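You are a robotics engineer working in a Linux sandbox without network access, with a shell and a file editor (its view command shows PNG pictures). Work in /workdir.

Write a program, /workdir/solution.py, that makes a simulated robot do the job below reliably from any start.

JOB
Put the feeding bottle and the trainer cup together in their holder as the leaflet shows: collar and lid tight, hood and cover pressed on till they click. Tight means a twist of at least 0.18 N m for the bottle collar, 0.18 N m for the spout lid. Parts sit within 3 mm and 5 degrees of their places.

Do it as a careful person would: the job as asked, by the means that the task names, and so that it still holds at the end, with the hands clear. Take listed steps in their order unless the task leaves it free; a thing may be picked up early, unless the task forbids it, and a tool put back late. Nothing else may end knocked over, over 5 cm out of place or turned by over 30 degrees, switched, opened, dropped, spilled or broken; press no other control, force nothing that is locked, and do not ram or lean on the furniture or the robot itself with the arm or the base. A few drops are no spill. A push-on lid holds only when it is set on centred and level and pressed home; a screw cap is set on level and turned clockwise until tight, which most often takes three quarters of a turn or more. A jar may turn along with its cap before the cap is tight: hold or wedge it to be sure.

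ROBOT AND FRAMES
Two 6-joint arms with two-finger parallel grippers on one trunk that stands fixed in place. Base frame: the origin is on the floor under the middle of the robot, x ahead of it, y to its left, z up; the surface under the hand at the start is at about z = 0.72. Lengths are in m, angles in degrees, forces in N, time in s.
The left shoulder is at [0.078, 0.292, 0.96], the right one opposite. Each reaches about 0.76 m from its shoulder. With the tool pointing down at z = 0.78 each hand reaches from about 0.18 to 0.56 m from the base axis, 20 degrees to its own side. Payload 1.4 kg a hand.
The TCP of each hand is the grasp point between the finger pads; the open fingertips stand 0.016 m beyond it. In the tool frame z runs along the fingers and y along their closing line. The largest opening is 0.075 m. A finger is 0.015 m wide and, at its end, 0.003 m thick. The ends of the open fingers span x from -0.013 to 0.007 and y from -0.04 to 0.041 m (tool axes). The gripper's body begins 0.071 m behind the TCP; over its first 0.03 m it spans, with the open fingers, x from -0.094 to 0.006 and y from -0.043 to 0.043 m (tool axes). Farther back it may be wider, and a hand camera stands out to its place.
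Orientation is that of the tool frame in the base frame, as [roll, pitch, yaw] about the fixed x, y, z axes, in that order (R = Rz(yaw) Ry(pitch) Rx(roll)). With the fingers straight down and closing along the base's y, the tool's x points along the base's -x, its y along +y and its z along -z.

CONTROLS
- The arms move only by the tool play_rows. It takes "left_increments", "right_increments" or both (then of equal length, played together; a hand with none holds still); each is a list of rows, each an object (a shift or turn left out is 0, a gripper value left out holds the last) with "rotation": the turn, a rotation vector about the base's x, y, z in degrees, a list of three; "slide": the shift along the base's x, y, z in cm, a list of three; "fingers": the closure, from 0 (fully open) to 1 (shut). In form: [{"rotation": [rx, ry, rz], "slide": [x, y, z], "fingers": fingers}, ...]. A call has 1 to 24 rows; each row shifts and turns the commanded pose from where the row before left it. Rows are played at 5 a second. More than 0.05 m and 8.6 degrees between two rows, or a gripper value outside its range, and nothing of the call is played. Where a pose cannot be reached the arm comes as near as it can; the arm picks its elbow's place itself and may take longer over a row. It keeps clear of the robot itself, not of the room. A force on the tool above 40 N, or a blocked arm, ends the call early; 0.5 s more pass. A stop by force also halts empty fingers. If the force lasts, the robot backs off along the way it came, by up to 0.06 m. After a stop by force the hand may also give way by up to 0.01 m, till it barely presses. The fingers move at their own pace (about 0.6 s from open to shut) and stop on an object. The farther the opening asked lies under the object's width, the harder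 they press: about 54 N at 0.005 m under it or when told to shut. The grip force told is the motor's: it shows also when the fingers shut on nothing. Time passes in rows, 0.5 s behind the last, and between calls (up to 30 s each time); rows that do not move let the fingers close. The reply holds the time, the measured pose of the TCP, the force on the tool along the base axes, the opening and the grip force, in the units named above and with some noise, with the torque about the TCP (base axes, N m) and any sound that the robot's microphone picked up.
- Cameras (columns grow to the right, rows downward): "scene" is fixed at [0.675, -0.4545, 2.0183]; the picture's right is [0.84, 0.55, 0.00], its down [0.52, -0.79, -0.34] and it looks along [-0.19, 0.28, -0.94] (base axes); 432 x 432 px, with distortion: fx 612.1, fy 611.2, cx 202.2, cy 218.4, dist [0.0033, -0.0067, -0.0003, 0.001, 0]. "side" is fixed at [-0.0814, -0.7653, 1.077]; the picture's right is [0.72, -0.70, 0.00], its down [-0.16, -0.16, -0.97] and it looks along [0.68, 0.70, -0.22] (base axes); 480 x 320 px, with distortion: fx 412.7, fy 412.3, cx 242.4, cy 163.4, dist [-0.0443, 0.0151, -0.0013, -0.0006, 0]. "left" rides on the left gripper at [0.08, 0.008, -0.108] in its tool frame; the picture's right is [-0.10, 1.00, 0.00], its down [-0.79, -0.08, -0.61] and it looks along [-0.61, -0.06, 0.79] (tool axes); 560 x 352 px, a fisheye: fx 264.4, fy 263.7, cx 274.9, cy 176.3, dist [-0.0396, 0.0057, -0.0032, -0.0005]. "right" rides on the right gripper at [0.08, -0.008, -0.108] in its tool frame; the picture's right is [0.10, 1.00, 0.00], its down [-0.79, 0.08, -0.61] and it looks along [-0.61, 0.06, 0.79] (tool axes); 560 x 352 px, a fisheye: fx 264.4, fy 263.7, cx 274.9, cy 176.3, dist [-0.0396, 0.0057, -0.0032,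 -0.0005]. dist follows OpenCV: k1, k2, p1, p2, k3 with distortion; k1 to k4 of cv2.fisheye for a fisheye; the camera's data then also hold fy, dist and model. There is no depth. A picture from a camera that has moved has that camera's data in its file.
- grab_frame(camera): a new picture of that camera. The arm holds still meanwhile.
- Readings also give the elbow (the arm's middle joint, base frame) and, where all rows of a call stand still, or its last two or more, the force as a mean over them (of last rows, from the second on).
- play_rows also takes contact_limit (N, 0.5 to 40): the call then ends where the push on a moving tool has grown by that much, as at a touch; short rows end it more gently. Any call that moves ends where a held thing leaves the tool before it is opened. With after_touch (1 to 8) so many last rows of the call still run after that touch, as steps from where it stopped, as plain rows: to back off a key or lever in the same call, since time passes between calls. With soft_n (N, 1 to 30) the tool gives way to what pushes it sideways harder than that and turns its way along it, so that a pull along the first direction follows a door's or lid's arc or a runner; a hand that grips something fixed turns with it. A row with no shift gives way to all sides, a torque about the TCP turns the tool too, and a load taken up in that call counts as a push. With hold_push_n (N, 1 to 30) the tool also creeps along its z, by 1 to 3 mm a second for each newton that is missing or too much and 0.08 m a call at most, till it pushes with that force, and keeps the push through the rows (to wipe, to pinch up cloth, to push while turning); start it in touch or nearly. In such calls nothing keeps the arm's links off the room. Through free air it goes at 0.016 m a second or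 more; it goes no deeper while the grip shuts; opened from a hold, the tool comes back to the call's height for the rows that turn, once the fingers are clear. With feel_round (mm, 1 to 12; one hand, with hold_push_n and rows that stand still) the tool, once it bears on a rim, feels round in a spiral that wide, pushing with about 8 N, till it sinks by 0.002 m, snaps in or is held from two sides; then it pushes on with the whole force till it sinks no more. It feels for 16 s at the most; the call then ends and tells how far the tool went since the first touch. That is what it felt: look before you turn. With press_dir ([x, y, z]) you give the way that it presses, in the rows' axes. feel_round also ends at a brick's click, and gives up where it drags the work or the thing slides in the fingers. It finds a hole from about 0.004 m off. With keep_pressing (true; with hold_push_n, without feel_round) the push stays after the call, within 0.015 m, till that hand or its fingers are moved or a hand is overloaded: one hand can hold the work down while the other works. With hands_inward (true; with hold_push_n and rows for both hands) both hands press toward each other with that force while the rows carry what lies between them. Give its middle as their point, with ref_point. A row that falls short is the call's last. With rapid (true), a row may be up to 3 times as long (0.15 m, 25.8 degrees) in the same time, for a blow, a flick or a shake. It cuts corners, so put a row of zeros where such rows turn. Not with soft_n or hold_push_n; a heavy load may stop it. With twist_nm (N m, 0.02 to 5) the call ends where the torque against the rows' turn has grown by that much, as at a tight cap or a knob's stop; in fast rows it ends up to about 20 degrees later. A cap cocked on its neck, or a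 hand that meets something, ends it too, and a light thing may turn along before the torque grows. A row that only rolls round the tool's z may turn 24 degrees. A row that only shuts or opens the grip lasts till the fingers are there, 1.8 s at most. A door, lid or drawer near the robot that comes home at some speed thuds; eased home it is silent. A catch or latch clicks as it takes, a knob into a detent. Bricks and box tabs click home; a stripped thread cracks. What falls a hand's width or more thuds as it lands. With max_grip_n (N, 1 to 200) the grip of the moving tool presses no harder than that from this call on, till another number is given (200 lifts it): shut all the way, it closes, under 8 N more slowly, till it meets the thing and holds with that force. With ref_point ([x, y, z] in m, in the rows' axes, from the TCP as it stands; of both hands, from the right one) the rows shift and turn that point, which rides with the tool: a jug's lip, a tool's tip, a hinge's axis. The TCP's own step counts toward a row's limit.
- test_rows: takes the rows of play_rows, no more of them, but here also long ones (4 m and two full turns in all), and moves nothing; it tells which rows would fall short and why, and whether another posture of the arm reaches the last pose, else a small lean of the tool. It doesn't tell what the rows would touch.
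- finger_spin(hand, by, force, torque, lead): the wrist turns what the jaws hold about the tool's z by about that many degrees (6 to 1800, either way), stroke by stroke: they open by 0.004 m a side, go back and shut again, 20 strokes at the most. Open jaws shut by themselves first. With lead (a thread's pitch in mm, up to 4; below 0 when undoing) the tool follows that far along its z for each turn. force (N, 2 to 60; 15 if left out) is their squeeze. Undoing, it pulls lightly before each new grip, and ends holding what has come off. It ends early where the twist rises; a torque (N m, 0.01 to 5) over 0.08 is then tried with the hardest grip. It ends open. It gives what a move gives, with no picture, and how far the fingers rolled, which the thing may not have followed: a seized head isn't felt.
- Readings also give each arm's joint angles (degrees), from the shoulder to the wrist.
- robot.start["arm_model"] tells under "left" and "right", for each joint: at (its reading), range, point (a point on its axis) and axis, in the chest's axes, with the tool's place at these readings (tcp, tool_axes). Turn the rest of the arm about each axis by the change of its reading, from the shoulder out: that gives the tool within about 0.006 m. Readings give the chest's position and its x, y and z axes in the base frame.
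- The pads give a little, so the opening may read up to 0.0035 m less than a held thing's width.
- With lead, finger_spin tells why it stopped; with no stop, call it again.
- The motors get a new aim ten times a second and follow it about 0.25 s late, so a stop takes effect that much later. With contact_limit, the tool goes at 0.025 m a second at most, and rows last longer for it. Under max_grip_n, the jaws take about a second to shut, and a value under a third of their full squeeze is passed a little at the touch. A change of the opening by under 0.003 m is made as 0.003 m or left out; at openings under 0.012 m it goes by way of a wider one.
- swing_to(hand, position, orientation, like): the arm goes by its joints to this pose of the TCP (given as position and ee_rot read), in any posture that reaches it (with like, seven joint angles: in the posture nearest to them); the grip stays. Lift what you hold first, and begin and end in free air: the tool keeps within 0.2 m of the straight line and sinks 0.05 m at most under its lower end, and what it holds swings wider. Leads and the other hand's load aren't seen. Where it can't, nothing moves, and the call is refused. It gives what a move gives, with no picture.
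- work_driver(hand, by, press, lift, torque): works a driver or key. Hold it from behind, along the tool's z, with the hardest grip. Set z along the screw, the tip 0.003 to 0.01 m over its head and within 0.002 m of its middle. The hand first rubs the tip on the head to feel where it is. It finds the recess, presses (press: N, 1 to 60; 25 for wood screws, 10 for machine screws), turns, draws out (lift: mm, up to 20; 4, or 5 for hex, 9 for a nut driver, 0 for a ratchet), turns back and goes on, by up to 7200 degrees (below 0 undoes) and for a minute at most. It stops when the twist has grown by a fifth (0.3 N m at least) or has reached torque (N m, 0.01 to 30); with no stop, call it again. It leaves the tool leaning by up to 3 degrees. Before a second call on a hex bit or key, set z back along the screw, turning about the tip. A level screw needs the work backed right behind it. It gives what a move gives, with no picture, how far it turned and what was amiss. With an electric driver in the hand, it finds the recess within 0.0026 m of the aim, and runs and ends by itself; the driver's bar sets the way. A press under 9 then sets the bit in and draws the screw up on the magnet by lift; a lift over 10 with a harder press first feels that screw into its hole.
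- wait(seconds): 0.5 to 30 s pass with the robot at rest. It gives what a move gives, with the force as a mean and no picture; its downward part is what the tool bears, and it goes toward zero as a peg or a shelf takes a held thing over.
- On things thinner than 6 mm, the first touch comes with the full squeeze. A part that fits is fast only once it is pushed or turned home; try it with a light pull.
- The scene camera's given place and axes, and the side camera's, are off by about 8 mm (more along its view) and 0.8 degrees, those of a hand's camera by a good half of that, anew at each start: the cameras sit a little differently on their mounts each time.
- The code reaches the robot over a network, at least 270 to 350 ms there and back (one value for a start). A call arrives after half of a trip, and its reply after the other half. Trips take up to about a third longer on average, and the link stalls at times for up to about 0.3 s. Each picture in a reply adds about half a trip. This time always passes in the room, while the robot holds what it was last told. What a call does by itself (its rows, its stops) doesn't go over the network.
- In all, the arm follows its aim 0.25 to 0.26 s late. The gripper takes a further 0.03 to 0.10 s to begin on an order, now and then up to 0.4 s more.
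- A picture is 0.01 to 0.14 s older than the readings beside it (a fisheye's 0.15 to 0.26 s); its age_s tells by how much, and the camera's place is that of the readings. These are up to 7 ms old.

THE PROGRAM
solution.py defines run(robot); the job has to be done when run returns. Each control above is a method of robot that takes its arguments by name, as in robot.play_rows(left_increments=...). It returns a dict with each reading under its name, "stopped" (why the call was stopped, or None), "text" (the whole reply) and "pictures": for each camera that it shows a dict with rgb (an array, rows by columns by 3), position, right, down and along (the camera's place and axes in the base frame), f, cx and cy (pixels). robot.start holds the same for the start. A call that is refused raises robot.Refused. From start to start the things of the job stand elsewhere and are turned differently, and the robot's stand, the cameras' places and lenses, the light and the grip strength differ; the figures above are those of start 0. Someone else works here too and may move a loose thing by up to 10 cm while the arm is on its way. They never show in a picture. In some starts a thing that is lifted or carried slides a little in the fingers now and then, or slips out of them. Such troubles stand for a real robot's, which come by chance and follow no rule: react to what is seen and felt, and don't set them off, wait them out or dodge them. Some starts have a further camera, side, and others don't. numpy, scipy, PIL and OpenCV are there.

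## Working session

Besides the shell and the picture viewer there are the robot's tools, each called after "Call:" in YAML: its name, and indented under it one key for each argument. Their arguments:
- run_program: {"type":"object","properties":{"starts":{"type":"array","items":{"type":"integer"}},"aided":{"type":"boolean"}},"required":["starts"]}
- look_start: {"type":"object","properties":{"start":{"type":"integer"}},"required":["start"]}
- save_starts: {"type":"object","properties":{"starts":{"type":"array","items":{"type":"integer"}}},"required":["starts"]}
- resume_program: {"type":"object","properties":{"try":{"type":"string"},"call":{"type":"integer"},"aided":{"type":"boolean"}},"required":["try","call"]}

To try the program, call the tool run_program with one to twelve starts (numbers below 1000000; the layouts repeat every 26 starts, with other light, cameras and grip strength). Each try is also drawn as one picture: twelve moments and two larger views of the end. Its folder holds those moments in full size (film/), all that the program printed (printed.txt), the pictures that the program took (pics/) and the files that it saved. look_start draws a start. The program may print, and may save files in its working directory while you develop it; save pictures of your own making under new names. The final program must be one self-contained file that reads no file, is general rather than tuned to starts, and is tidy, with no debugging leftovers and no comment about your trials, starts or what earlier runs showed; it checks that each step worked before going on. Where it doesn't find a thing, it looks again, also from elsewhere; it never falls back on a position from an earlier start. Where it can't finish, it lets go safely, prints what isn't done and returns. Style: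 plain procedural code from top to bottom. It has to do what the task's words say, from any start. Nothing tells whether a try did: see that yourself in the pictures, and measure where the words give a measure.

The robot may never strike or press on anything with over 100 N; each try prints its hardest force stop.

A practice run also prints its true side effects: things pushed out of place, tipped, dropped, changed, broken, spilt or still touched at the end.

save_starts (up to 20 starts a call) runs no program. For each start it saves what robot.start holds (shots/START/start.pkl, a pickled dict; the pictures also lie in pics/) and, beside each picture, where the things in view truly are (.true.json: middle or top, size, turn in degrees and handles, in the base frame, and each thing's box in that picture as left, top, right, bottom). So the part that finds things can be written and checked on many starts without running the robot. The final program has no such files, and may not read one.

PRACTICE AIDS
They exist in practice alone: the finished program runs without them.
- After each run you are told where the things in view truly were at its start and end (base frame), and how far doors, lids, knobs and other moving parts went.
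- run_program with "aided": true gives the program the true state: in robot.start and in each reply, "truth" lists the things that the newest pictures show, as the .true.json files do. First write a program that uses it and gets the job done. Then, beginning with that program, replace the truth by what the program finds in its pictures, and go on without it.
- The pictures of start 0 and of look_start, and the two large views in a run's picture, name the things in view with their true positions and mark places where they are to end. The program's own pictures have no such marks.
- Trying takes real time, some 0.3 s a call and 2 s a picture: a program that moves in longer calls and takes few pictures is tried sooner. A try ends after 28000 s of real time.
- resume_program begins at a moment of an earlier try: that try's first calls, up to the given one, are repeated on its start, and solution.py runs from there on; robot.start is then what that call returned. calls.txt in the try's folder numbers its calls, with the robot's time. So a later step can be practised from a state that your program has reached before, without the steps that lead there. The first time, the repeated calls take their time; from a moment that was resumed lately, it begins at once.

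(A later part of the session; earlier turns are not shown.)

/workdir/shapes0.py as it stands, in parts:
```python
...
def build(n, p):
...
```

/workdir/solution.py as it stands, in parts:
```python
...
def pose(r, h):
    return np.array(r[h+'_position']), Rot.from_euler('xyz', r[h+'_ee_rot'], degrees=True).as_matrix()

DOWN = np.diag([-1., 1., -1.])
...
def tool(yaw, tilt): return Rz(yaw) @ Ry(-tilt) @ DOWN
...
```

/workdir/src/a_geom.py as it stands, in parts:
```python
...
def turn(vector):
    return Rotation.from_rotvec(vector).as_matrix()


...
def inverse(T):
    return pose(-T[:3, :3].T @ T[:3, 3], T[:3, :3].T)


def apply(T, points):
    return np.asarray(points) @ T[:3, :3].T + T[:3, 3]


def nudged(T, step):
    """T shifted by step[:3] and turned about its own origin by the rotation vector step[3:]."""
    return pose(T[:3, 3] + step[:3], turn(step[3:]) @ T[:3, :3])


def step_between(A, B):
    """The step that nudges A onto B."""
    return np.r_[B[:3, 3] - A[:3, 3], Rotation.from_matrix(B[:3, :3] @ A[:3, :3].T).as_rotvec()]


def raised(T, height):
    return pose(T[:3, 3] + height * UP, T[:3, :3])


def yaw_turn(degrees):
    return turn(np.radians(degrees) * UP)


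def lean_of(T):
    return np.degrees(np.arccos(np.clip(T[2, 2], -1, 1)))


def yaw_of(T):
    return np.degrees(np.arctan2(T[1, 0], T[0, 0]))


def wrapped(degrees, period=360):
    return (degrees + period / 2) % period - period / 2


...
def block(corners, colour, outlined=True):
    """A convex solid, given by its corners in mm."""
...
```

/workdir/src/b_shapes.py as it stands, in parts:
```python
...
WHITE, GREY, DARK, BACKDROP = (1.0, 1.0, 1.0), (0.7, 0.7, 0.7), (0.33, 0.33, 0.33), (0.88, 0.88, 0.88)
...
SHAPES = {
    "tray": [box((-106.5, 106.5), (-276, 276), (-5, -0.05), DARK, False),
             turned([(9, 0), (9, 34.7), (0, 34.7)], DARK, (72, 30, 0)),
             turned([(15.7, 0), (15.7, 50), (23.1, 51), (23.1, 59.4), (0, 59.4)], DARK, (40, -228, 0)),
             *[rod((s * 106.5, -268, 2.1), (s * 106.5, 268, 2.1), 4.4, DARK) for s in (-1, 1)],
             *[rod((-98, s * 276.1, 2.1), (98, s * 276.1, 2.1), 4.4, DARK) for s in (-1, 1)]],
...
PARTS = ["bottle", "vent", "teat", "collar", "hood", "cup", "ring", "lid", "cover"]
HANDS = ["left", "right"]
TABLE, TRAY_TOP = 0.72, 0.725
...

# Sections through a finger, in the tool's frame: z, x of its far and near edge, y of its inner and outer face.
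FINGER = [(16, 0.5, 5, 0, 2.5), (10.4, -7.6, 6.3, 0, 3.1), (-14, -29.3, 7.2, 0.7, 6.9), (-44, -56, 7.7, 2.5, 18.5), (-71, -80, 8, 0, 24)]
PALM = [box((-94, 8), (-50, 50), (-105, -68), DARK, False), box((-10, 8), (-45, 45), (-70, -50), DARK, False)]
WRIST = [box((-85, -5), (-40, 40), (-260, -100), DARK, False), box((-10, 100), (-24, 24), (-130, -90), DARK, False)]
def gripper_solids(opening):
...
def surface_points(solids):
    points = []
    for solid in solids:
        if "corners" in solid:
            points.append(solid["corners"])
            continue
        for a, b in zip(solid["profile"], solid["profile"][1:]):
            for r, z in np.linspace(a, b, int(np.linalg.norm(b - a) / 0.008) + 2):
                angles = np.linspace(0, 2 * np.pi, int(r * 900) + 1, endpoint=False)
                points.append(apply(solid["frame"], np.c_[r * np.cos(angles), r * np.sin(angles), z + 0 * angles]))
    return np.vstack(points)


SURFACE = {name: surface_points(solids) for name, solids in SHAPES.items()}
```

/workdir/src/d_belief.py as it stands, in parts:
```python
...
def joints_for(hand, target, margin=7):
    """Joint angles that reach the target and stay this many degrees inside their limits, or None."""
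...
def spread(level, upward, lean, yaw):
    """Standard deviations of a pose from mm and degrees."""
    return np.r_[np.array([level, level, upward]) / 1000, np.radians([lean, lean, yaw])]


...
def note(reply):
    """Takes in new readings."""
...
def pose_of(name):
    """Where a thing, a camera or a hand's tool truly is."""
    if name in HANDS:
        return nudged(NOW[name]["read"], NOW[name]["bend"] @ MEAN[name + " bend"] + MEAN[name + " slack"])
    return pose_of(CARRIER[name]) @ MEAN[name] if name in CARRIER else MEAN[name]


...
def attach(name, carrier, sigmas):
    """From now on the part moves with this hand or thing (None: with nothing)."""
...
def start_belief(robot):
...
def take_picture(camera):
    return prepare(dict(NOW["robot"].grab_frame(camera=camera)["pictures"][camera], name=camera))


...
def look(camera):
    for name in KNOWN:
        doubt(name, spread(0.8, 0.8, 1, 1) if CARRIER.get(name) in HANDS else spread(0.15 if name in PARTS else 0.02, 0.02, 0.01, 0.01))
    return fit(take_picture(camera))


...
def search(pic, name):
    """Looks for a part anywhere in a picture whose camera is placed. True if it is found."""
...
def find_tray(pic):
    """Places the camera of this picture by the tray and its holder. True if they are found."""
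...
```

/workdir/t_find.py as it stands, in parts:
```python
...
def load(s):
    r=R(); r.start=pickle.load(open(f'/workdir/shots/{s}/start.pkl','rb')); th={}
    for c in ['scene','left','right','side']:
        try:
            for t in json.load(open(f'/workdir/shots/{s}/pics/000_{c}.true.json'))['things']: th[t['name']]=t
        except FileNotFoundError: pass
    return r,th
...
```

```bash
cd /workdir; cat > src/e_motion.py <<'EOF'


# ---------------------------------------------------------------- moving the hands

FULL_OPENING = 0.075
FINGERTIP = np.array([0.002, 0.0, 0.016])
SIDE = dict(left=1, right=-1)
OTHER = dict(left="right", right="left")


class Trouble(Exception):
    """A step did not work."""


def play(hand, step, count=1, still=0, opening=None, **options):
    """Plays a step (shift and rotation vector) in so many equal rows, and then rows that stand still."""
    rows = [dict(slide=(100 * step[:3] / count).tolist(), rotation=np.degrees(step[3:] / count).tolist()) for _ in range(count)]
    rows += [dict(slide=[0, 0, 0]) for _ in range(still)]
    if opening is not None:
        rows[0]["fingers"] = float(np.clip(1 - opening / FULL_OPENING, 0, 1))
    return note(NOW["robot"].play_rows(**{hand + "_increments": rows}, **options))


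def glide(hand, target, pace=0.035, **options):
    """One straight move towards a true pose of the tool."""
    step = step_between(pose_of(hand), target)
    count = max(np.linalg.norm(step[:3]) / pace, np.linalg.norm(step[3:]) / np.radians(7))
    return play(hand, step, int(min(count + 1, 24)), **options)


def settle(hand, target, tolerance=0.0008, tries=6):
    """Corrects till the tool is at the target, as the soft joints stop short of it."""
    for attempt in range(tries):
        miss = step_between(pose_of(hand), target)
        if np.linalg.norm(miss[:3]) < tolerance and np.linalg.norm(miss[3:]) < 20 * tolerance:
            return True
        if play(hand, miss * (0.8 if attempt else 1), int(np.linalg.norm(miss * [1, 1, 1, 0.2, 0.2, 0.2]) / 0.01) + 1)["stopped"]:
            break
    return False


def set_fingers(hand, opening, force=200):
    return play(hand, np.zeros(6), still=2, opening=opening, max_grip_n=force)


def tool_pose(tip, yaw, tilt):
    """The tool with its fingertips at a point, tilted away from the robot's side and turned about the vertical."""
    R = yaw_turn(yaw) @ turn(np.radians([0, -tilt, 0])) @ DOWN
    return pose(tip - R @ FINGERTIP, R)


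def tool_yaw(T):
    return np.degrees(np.arctan2(-T[0, 1], T[1, 1]))


def bearing_from(hand, point):
    return np.degrees(np.arctan2(*(point - ARMS[hand]["points"][0])[1::-1]))


def reachable(hand, T, margin=7):
    """Whether the arm can take its tool to this true pose."""
    return joints_for(hand, nudged(T, step_between(pose_of(hand), NOW[hand]["read"])), margin) is not None


def carried_by(carrier):
    return [name for name in PARTS if name in KNOWN and CARRIER.get(name) == carrier]


def with_load(name):
    """The thing and all that moves with it."""
    return [name] + [part for load in carried_by(name) for part in with_load(load)]


def obstacles(hand, ignored=()):
    """Points on all that the hand must keep clear of: things, the table, the leaflet's stand and the other hand."""
    names = KNOWN - set(ignored) - set(with_load(hand)) - {"tray"}
    points = [apply(pose_of(name), SURFACE[name]) for name in sorted(names)]
    points.append(apply(pose_of(OTHER[hand]), surface_points(gripper_solids(NOW[OTHER[hand]]["opening"]) + WRIST)))
    if "tray" in KNOWN:
        points.append(apply(pose_of("tray"), np.r_[surface_points(SHAPES["tray"][1:3]), LEAFLET]))
    return np.vstack(points)


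def hand_solids(hand, opening=None):
    """The convex solids of a hand and of what it holds."""
    solids = gripper_solids(NOW[hand]["opening"] if opening is None else opening) + WRIST
    return solids + [block(1000 * apply(MEAN[name], SURFACE[name]), DARK) for name in carried_by(hand)]


def clearance(solids, T, points, floor=TRAY_TOP):
    """About the least distance between the solids, placed at T, and the points or the floor."""
    local = apply(inverse(T), points[np.linalg.norm(points - T[:3, 3], axis=1) < 0.3])
    gaps = [apply(T, solid["corners"])[:, 2].min() - floor for solid in solids]
    for solid in solids:
        near = local[((local > solid["corners"].min(0) - 0.04) & (local < solid["corners"].max(0) + 0.04)).all(1)]
        gaps.append((near @ solid["planes"][:, :3].T + solid["planes"][:, 3]).max(1).min(initial=0.04))
    return min(gaps)


def travel(hand, target, opening=None):
    """Up, across at the lowest height that clears everything, and down to the target."""
    here, solids, points = pose_of(hand), hand_solids(hand), obstacles(hand)
    for height in np.arange(min(here[2, 3], target[2, 3]), 1.02, 0.012):
        first, last = raised(here, max(0, height - here[2, 3])), raised(target, max(0, height - target[2, 3]))
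        step = step_between(first, last)
        shares = np.linspace(0, 1, int(np.linalg.norm(step * [1, 1, 1, 0.15, 0.15, 0.15]) / 0.015) + 2)
        if all(clearance(solids, nudged(first, share * step), points) > 0.018 for share in shares):
            break
    for waypoint, nearness in ((first, 0.004), (last, 0.008), (target, 0.004)):
        for _ in range(3):
            miss = step_between(pose_of(hand), waypoint)
            if np.linalg.norm(miss[:3]) < nearness and np.linalg.norm(miss[3:]) < 0.05:
                break
            if glide(hand, waypoint, opening=opening if waypoint is not first else None)["stopped"]:
                raise Trouble(f"the {hand} hand was stopped on its way")


def park(hand):
    travel(hand, tool_pose(np.array([0.29, 0.42 * SIDE[hand], 0.96]), 0, 10), FULL_OPENING)
EOF
python3 - <<'EOF'
p='/workdir/src/b_shapes.py'; s=open(p).read()
s=s.replace('''            points.append(solid["corners"])
            continue
''','''            for a, b in (solid["corners"][list(edge[:2])] for edge in solid["edges"]):
                points.append(np.linspace(a, b, int(np.linalg.norm(b - a) / 0.012) + 2))
            continue
''')
s=s.replace('''
# Sections through''','''LEAFLET = np.array([(0.13 + 0.39 * z, y, z) for z in np.arange(0, 0.28, 0.02) for y in np.arange(-0.46, 0.46, 0.02)])

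# Sections through''')
open(p,'w').write(s)
EOF
cat > src/f_job.py <<'EOF'


# ---------------------------------------------------------------- the job

# For each part: what it goes on and where, the height of the fingertips on it, its width there, the grip force,
# and how far above its seat it is clear of what it goes on.
STEPS = dict(
    bottle=dict(base="holder", seat=(0, 0.052, 0.004), tips=0.082, width=0.052, force=25, entry=0.019),
    vent=dict(base="bottle", seat=(0, 0, 0.0495), tips=0.0835, width=0.017, force=20, entry=0.079),
    teat=dict(base="vent", seat=(0, 0, 0.0806), tips=0.0055, width=0.027, force=10, entry=0.010),
    collar=dict(base="bottle", seat=(0, 0, 0.121), tips=0.005, width=0.049, force=25, entry=0.050),
    hood=dict(base="collar", seat=(0, 0, 0.0184), tips=0.005, width=0.0476, force=15, entry=0.036),
    cup=dict(base="holder", seat=(0, -0.052, 0.004), tips=0.048, width=0.056, force=25, entry=0.019),
    ring=dict(base="cup", seat=(0, 0, 0.069), tips=-0.003, width=0.0566, force=20, entry=0.066),
    lid=dict(base="cup", seat=(0, 0, 0.078), tips=0.007, width=0.056, force=25, entry=0.012),
    cover=dict(base="lid", seat=(0, 0, 0.0222), tips=0.005, width=0.0546, force=15, entry=0.027),
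)
SEARCH_ORDER = ["cup", "ring", "lid", "cover", "vent", "hood", "teat", "bottle", "collar"]


def view_from(hand, x, y, yaw=0):
    """Takes the hand to a place over the tray from which its camera sees much of it."""
    tip = apply(pose_of("tray"), (x, y, 0.2))
    travel(hand, tool_pose(tip, yaw_of(pose_of("tray")) + yaw, 15), FULL_OPENING)


def survey():
    """Finds tray, holder and parts, and with them how far each hand is from its readings."""
    for hand in HANDS:
        park(hand)
    if not find_tray(take_picture("scene")):
        raise Trouble("the tray is not to be seen")
    for hand in HANDS:
        for x, y, yaw in ((-0.09, 0.11, 0), (-0.06, 0.17, -25)):
            view_from(hand, x, y * SIDE[hand], yaw * SIDE[hand])
            pic = take_picture(hand)
            if find_tray(pic):
                fit(pic)
                for name in SEARCH_ORDER:
                    if name not in KNOWN and search(pic, name) and pose_of(name)[1, 3] * SIDE[hand] < pose_of("tray")[1, 3] * SIDE[hand] - 0.06:
                        KNOWN.discard(name)
                fit(pic)
        park(hand)


def upright_at(T, yaw):
    return pose(T[:3, 3], yaw_turn(yaw))


def seat_of(name, yaw):
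    """The pose in which the part is to end."""
    base = pose_of(STEPS[name]["base"])
    return pose(apply(base, STEPS[name]["seat"]), yaw_turn(yaw))


def grasp_at(name, T, yaw, tilt):
    return tool_pose(apply(T, (0, 0, STEPS[name]["tips"])), yaw, tilt)


def opening_for(name):
    return min(FULL_OPENING, STEPS[name]["width"] + 0.02)


def grasp_costs(name, hand, T, tilt, yaws, lift, points):
    """For each of the yaws that can be reached, also after the lift, how awkward or cramped it is."""
    costs, solids = {}, hand_solids(hand, opening_for(name))
    for yaw in yaws:
        grasp = grasp_at(name, T, yaw, tilt)
        if reachable(hand, grasp) and reachable(hand, raised(grasp, lift)):
            room = clearance(solids, grasp, points, -1)
            if room > 0.002 and clearance(solids[6:], grasp, points) > 0.008:
                costs[yaw] = abs(wrapped(yaw - bearing_from(hand, T[:3, 3]))) / 40 + 150 * max(0, 0.02 - room)
    return costs


def plan_grasp(name):
    """Chooses hand, tilt, the tool's yaw at the part and its yaw at the seat."""
    part, seat, options = pose_of(name), seat_of(name, 0), []
    top = seat[2, 3] + STEPS[name]["entry"] + 0.03
    for hand in HANDS:
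        here = obstacles(hand, [name])
        there = obstacles(hand, with_load(STEPS[name]["base"]) + [name] if name in ("vent", "teat", "collar", "hood", "cover") else [name])
        yaws = np.round(bearing_from(hand, part[:3, 3]) / 15) * 15 + np.arange(-75, 76, 15)
        for tilt in (22, 30, 38, 46):
            picks = grasp_costs(name, hand, part, tilt, yaws, max(0.05, top - part[2, 3]), here)
            turns = np.arange(-120, 121, 15.0)
            if name == "ring":
                picks = {yaw: cost for yaw, cost in picks.items() if abs(wrapped(yaw + 90 - yaw_of(part), 180)) > 38}
                turns = wrapped(yaw_of(pose_of("holder")) + 90 - yaw_of(part), 180) + np.array([-180, 0, 180])
            ends = {yaw + change for yaw in picks for change in turns}
            ends = [yaw for yaw in ends if abs(yaw - bearing_from(hand, seat[:3, 3])) < 80]
            places = grasp_costs(name, hand, seat, tilt, ends, top - seat[2, 3], there)
            options += [(picks[yaw] + places[yaw + change] + (tilt - 22) / 10, hand, tilt, yaw, change)
                        for yaw in picks for change in turns if yaw + change in places]
    if not options:
        raise Trouble(f"no hand can take the {name} to its place")
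    return min(options)[1:]


def height_of(name):
    return SURFACE[name][:, 2].max()


def pick(name, hand, tilt, yaw):
    step = STEPS[name]
    above = height_of(name) - step["tips"] + 0.02
    travel(hand, raised(grasp_at(name, pose_of(name), yaw, tilt), above), opening_for(name))
    set_fingers(hand, opening_for(name))
    for height in (above, 0.004):
        if name not in look(hand)[0]:
            raise Trouble(f"the {name} is not where it was")
        settle(hand, raised(grasp_at(name, pose_of(name), yaw, tilt), above), 0.002, 3) if height == above else None
        glide(hand, raised(grasp_at(name, pose_of(name), yaw, tilt), 0.006), 0.012) if height == above else None
    settle(hand, grasp_at(name, pose_of(name), yaw, tilt), 0.001)
    look(hand)
    set_fingers(hand, 0, step["force"])
    attach(name, hand, spread(1.5, 1.5, 1, 1))
    look(hand)
    glide(hand, raised(pose_of(hand), 0.045 if name == "vent" else 0.02), 0.01)
    look(hand)


def holding_pose(name, part):
    return part @ inverse(MEAN[name])


def set_down(name, hand, yaw):
    step = STEPS[name]
    travel(hand, holding_pose(name, raised(seat_of(name, yaw), step["entry"] + 0.012)))
    heights = [step["entry"] + 0.004] + ([0.02] if step["entry"] > 0.03 else [])
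    for height in heights:
        look(hand)
        settle(hand, holding_pose(name, raised(seat_of(name, yaw), height)), 0.0012)
    look(hand)
    settle(hand, holding_pose(name, raised(seat_of(name, yaw), height)))
    glide(hand, holding_pose(name, raised(seat_of(name, yaw), 0.004)), 0.005)
    look(hand)
    glide(hand, holding_pose(name, raised(seat_of(name, yaw), -0.002)), 0.003)
    look(hand)


def release(name, hand):
    set_fingers(hand, opening_for(name))
    attach(name, STEPS[name]["base"], spread(1.5, 2.5, 2, 1))
    look(hand)
    glide(hand, raised(pose_of(hand), 0.03), 0.01)
    look(hand)


def do_step(name):
    hand, tilt, yaw, change = plan_grasp(name)
    print(name, hand, tilt, yaw, change)
    park(OTHER[hand])
    final_yaw = yaw_of(pose_of(name)) + change
    pick(name, hand, tilt, yaw)
    set_down(name, hand, final_yaw)
    release(name, hand)


def run(robot):
    start_belief(robot)
    survey()
    for name in PARTS:
        do_step(name)
EOF
cat > dev.py <<'EOF'


# ================================================================ dev only
import pickle, zlib, base64, traceback, time
np.set_printoptions(suppress=True, linewidth=200, precision=1)
TN = dict(bottle='feeding bottle', vent='vent tube', teat='bottle teat', collar='bottle collar', hood='bottle hood', cup='trainer cup',
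          ring='handle ring', lid='spout lid', cover='spout cover', holder='twin holder')
DEV = dict(n=0, truth={}, looks=[], states={}, focus=None, verbose=True)
CENTRE = dict(bottle=.064, vent=.045, teat=.021, collar=.012, hood=.0225, cup=.045, ring=-.0205, lid=.0245, cover=.0175, holder=.011)


def dev_state(small=False):
    now = {k: v for k, v in NOW.items() if k not in ('robot',)}
    now['reply'] = {k: v for k, v in NOW['reply'].items() if k not in ('pictures', 'arm_model')}
    return zlib.compress(pickle.dumps(dict(NOW=now, MEAN=MEAN, SLOT=SLOT, CARRIER=CARRIER, KNOWN=KNOWN, COV=COV, ARMS=ARMS, truth=DEV['truth'])), 1)


def dev_restore(blob):
    d = pickle.loads(zlib.decompress(blob))
    for k in ('NOW', 'MEAN', 'SLOT', 'CARRIER', 'KNOWN', 'ARMS'):
        globals()[k].clear(); globals()[k].update(d[k])
    COV[:] = d['COV']; DEV['truth'] = d['truth']


class Spy:
    def __init__(s, robot):
        s.robot, s.start, s.Refused = robot, robot.start, robot.Refused

    def __getattr__(s, name):
        def call(**k):
            if 'reply' in NOW:
                DEV['states'][DEV['n']] = dev_state()
            r = getattr(s.robot, name)(**k)
            DEV['n'] += 1
            for t in r.get('truth') or []:
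                DEV['truth'][t['name']] = dict(t, n=DEV['n'])
            if name == 'grab_frame':
                p = r['pictures'][k['camera']]
                DEV['looks'].append(dict(n=DEV['n'], cam=k['camera'], pic={a: b for a, b in p.items() if a != 'rgb'},
                                         png=cv2.imencode('.png', p['rgb'])[1], truth=r.get('truth')))
            elif name != 'test_rows':
                h = 'left' if 'left_increments' in k or k.get('hand') == 'left' else 'right'
                rows = k.get(h + '_increments', [])
                sl = np.sum([q.get('slide', [0, 0, 0]) for q in rows], 0) * 10 if rows else 0
                ro = np.sum([q.get('rotation', [0, 0, 0]) for q in rows], 0) if rows else 0
                extra = {a: b for a, b in r.items() if not a.startswith(('left_', 'right_', 'chest')) and a not in ('text', 'pictures', 'truth', 'time_s', 'stopped')}
                opts = {a: b for a, b in k.items() if 'increments' not in a}
                moved = (np.array(r[h + '_position']) - NOW[h]['read'][:3, 3]) * 1000
                if DEV['verbose'] or r['stopped'] or extra:
                    print(f"  #{DEV['n']} t{r['time_s']:.0f} {h[0]} {len(rows)}x cmd{sl} rot{ro} mv{moved} F{np.array(r[h + '_wrist_force'])} Tz{r[h + '_torque'][2]:.2f} op{r[h + '_opening'] * 1000:.1f} g{r[h + '_grasp_force']:.0f}",
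                          opts or '', r['stopped'] or '', extra or '')
            return r
        return call


def true_pose_text(name):
    t = DEV['truth'].get(TN.get(name))
    if not t or 'twin holder' not in DEV['truth']:
        return ''
    h = DEV['truth']['twin holder']
    rel = np.array(t['centre']) - h['centre'] + [0, 0, .011]
    mine = apply(pose_of(name), (0, 0, CENTRE[name])) - pose_of('holder')[:3, 3]
    return f"{name}{'' if t['n'] == DEV['n'] else '(old)'} true{(rel - [0, 0, CENTRE[name]]) * 1000} yaw{t.get('yaw')} tilt{t.get('tilt')} err{(mine - rel) * 1000} lean{lean_of(pose_of(name)):.1f}"


_fit = fit
def fit(pic, *a, **k):
    good, bad = _fit(pic, *a, **k)
    f = DEV['focus']
    names = [f, STEPS[f]['base']] if f else []
    if DEV['verbose'] or bad:
        print(f" #{DEV['n']} fit {pic['name']} ok:{','.join(sorted(good))} bad:{','.join(sorted(bad))}")
        for n in names:
            if n in KNOWN and n != 'holder':
                print('      ', true_pose_text(n), 'on', CARRIER.get(n))
    return good, bad


def traced(fn):
    def inner(*a, **k):
        if a and isinstance(a[0], str) and a[0] in PARTS:
            DEV['focus'] = a[0]
        print(f"== #{DEV['n']} {fn.__name__}", *[x for x in a if not isinstance(x, (np.ndarray, dict))])
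        return fn(*a, **k)
    return inner


for _n in TRACE:
    if _n in globals():
        globals()[_n] = traced(globals()[_n])

_run = run
def run(robot):
    spy = Spy(robot)
    for t in robot.start.get('truth') or []:
        DEV['truth'][t['name']] = dict(t, n=0)
    try:
        if STATE:
            dev_restore(base64.b64decode(STATE)); DEV['n'] = STATE_N
            NOW['robot'] = spy
            if 'left_position' in robot.start:
                note(robot.start)
            script()
        elif 'script' in globals():
            start_belief(spy); script()
        else:
            _run(spy)
    except Exception:
        traceback.print_exc(file=__import__('sys').stdout)
    DEV['states'][DEV['n']] = dev_state()
    pickle.dump(dict(looks=DEV['looks'], states=DEV['states']), open('log.pkl', 'wb'))
EOF
cat > build.py <<'EOF'
"""build.py            -> final solution
   build.py dev [script.py] [run n] -> dev build; with run n: state after call n of that run"""
import sys, glob, pickle, base64
src = ''.join(open(f).read() for f in sorted(glob.glob('/workdir/src/[a-z]_*.py')))
a = sys.argv[1:]
if a:
    a = a[1:]; script = ''
    if a and a[0].endswith('.py'): script = open(a[0]).read(); a = a[1:]
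    state, n = None, 0
    if a:
        n = int(a[1]); state = base64.b64encode(pickle.load(open(f'/workdir/runs/{a[0]}/log.pkl', 'rb'))['states'][n]).decode()
    src += f"\nSTATE = {state!r}\nSTATE_N = {n}\nTRACE = {open('/workdir/trace.txt').read().split()}\n" + open('/workdir/dev.py').read() + '\n' + script
open('/workdir/solution.py', 'w').write(src)
EOF
echo "survey do_step pick set_down release" > trace.txt
cat > s1.py <<'EOF'
def script():
    survey()
    for n in PARTS: print(n, n in KNOWN and true_pose_text(n))
    for n in ('bottle','vent','teat','collar'): do_step(n)
EOF
python3 build.py dev s1.py && python3 -c "import solution"
```

```text
(no output)
```

Call:
run_program:
  starts: [0]
  aided: true

```text
start 0: the program ran to its end; ended at 258 s after 197 calls; force stops 0; side effects: none; picture: runs/008_start0/film.png
truly, at the start (base frame, m): feeding bottle middle [0.534, 0.118, 0.789], turned -90.0 degrees; vent tube middle [0.554, 0.0, 0.77], turned -90.0 degrees; bottle teat middle [0.432, 0.115, 0.746], turned -90.0 degrees; trainer cup middle [0.538, -0.165, 0.77], turned -90.0 degrees; handle ring middle [0.522, -0.258, 0.759], turned 0.0 degrees; bottle collar middle [0.432, 0.198, 0.737], turned -90.0 degrees; bottle hood middle [0.534, 0.202, 0.747], turned -90.0 degrees; spout lid middle [0.432, -0.178, 0.749], turned -90.0 degrees; spout cover middle [0.414, -0.265, 0.742], turned -90.0 degrees; twin holder middle [0.452, -0.03, 0.736], turned -90.0 degrees; drying tray middle [0.482, -0.03, 0.752], turned -90.0 degrees; screwdriver middle [0.618, 0.401, 0.733], turned 42.0 degrees; leaflet middle [0.72, -0.25, 0.853], turned -89.0 degrees
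truly, at the end (base frame, m): feeding bottle middle [0.452, 0.022, 0.794], turned -104.0 degrees; vent tube middle [0.451, 0.022, 0.825], turned -75.0 degrees; bottle teat middle [0.628, 0.046, 0.731], turned -79.0 degrees; trainer cup middle [0.538, -0.165, 0.77], turned -90.0 degrees; handle ring middle [0.522, -0.258, 0.759], turned 0.0 degrees; bottle collar middle [0.452, 0.022, 0.863], turned -105.0 degrees; bottle hood middle [0.534, 0.202, 0.747], turned -90.0 degrees; spout lid middle [0.432, -0.178, 0.749], turned -90.0 degrees; spout cover middle [0.414, -0.265, 0.742], turned -90.0 degrees; twin holder middle [0.452, -0.03, 0.736], turned -90.0 degrees; drying tray middle [0.482, -0.03, 0.752], turned -90.0 degrees; screwdriver middle [0.58, -0.519, 0.731], turned 84.0 degrees; microfibre cloth middle [0.765, 0.12, 0.726], its own corners [[0.659, 0.159, 0.723], [0.681, 0.022, 0.732], [0.786, 0.189, 0.728], [0.846, 0.219, 0.724]], 62% lying open; leaflet middle [0.72, -0.25, 0.853], turned -89.0 degrees
truly, parts that move: right teal door handle screw turns from 0 (shut) to 720 (open) degrees: 0 at the start, 0 to 0 on the way, 0 at the end; left teal door pivot pin slides from 0 (shut) to 8 (open) mm: -0 at the start, -0 to -0 on the way, -0 at the end; left teal door handle screw turns from 0 (shut) to 720 (open) degrees: -0 at the start, -0 to -0 on the way, -0 at the end; left pink door pivot pin slides from 0 (shut) to 8 (open) mm: -0 at the start, -0 to -0 on the way, -0 at the end; left orange cabinet door turns from 0 (shut) to 150 (open) degrees: 0 at the start, 0 to 0 on the way, 0 at the end; loose left panel upper front barb slides from 0 (shut) to 4 (open) mm: -0 at the start, -0 to -0 on the way, -0 at the end; loose right panel upper rear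 barb slides from 0 (shut) to 4 (open) mm: -0 at the start, -0 to -0 on the way, -0 at the end; left orange door handle screw turns from 0 (shut) to 720 (open) degrees: 0 at the start, 0 to 0 on the way, 0 at the end

  #186 t244 l 1x cmd[0.3 0.5 1.3] rot[-0.  -0.2  0.1] mv[0.1 0.1 0.1] F[-0.5  0.6 -0.7] Tz-0.01 op47.1 g22   {"left joints allow a turn about the tool's z of": [120.0, -110.0]}
  #187 t245 l 1x cmd[0.2 0.4 1.2] rot[-0.  -0.2  0.1] mv[1.5 0.7 0.3] F[-2.2  2.1 -2. ] Tz0.01 op47.1 g22   {"left joints allow a turn about the tool's z of": [120.0, -110.0]}
  #188 t246 l 1x cmd[-1.1 -0.2  1. ] rot[-0.1  0.1 -0. ] mv[-0.4 -1.   0.1] F[ 1.1  0.2 -0.3] Tz-0.03 op47.1 g22   {"left joints allow a turn about the tool's z of": [120.0, -110.0]}
  #189 t247 l 1x cmd[-0.7  0.5  0.9] rot[-0.1  0.2  0. ] mv[0.3 0.8 0. ] F[ 2.8 -2.2  0.6] Tz-0.01 op47.1 g22   {"left joints allow a turn about the tool's z of": [120.0, -110.0]}
  #190 t249 l 3x cmd[ -1.2  -0.1 -14.9] rot[-0.1  0.2 -0.1] mv[ -1.9   0.6 -12.2] F[ 2.3 -0.6  0.6] Tz-0.02 op47.1 g22   {"left joints allow a turn about the tool's z of": [120.0, -110.0]}
 #191 fit left ok:bottle,collar,cover,cup,holder,hood,left,lid,ring,tray bad:teat
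       collar true[ -1.  53. 132.] yaw-105.0 tilt1 err[-0.8  0.9  0.9] lean0.2 on left
       bottle true[ 0. 52.  5.] yaw-104.0 tilt0 err[ 1.  -0.5  0.1] lean2.8 on holder
  #192 t251 l 3x cmd[ 0.1 -1.4 -8.9] rot[-0.1  0.2 -0.1] mv[ 1.  -1.4 -2.4] F[ 1.7 -0.8  1.1] Tz0.05 op47.1 g22   {"left joints allow a turn about the tool's z of": [120.0, -110.0]}
 #193 fit left ok:bottle,collar,cover,cup,holder,hood,left,lid,ring,tray bad:teat
       collar true[  0.  51. 130.] yaw-105.0 tilt0 err[-0.6  1.4  0.7] lean0.6 on left
       bottle true[ 0. 52.  5.] yaw-104.0 tilt0 err[ 1.1 -0.5  0.1] lean2.8 on holder
== #193 release collar left
  #194 t254 l 3x cmd[0. 0. 0.] rot[0. 0. 0.] mv[-0.2 -0.1 -0.3] F[ 0.6 -0.8  0.5] Tz0.01 op69.0 g0 {'max_grip_n': 200}  {"left joints allow a turn about the tool's z of": [120.0, -110.0]}
 #195 fit left ok:bottle,collar,cover,cup,holder,hood,left,lid,ring,tray bad:teat
       collar true[  0.  52. 126.] yaw-105.0 tilt0 err[ 0.1 -0.4  0.3] lean1.1 on bottle
       bottle true[ 0. 52.  5.] yaw-104.0 tilt0 err[ 1.2 -0.5  0.1] lean2.8 on holder
  #196 t257 l 4x cmd[ 0.  0. 30.] rot[0. 0. 0.] mv[-1.9  1.4 16.2] F[-0.5  0.9 -1.6] Tz0.01 op69.0 g0   {"left joints allow a turn about the tool's z of": [120.0, -110.0]}
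 #197 fit left ok:bottle,collar,cover,cup,holder,hood,left,lid,ring,tray bad:teat
       collar true[  0.  52. 126.] yaw-105.0 tilt0 err[-0.1 -0.1  0.5] lean1.2 on bottle
       bottle true[ 0. 52.  5.] yaw-104.0 tilt0 err[ 1.3 -0.5  0.1] lean2.9 on holder
```

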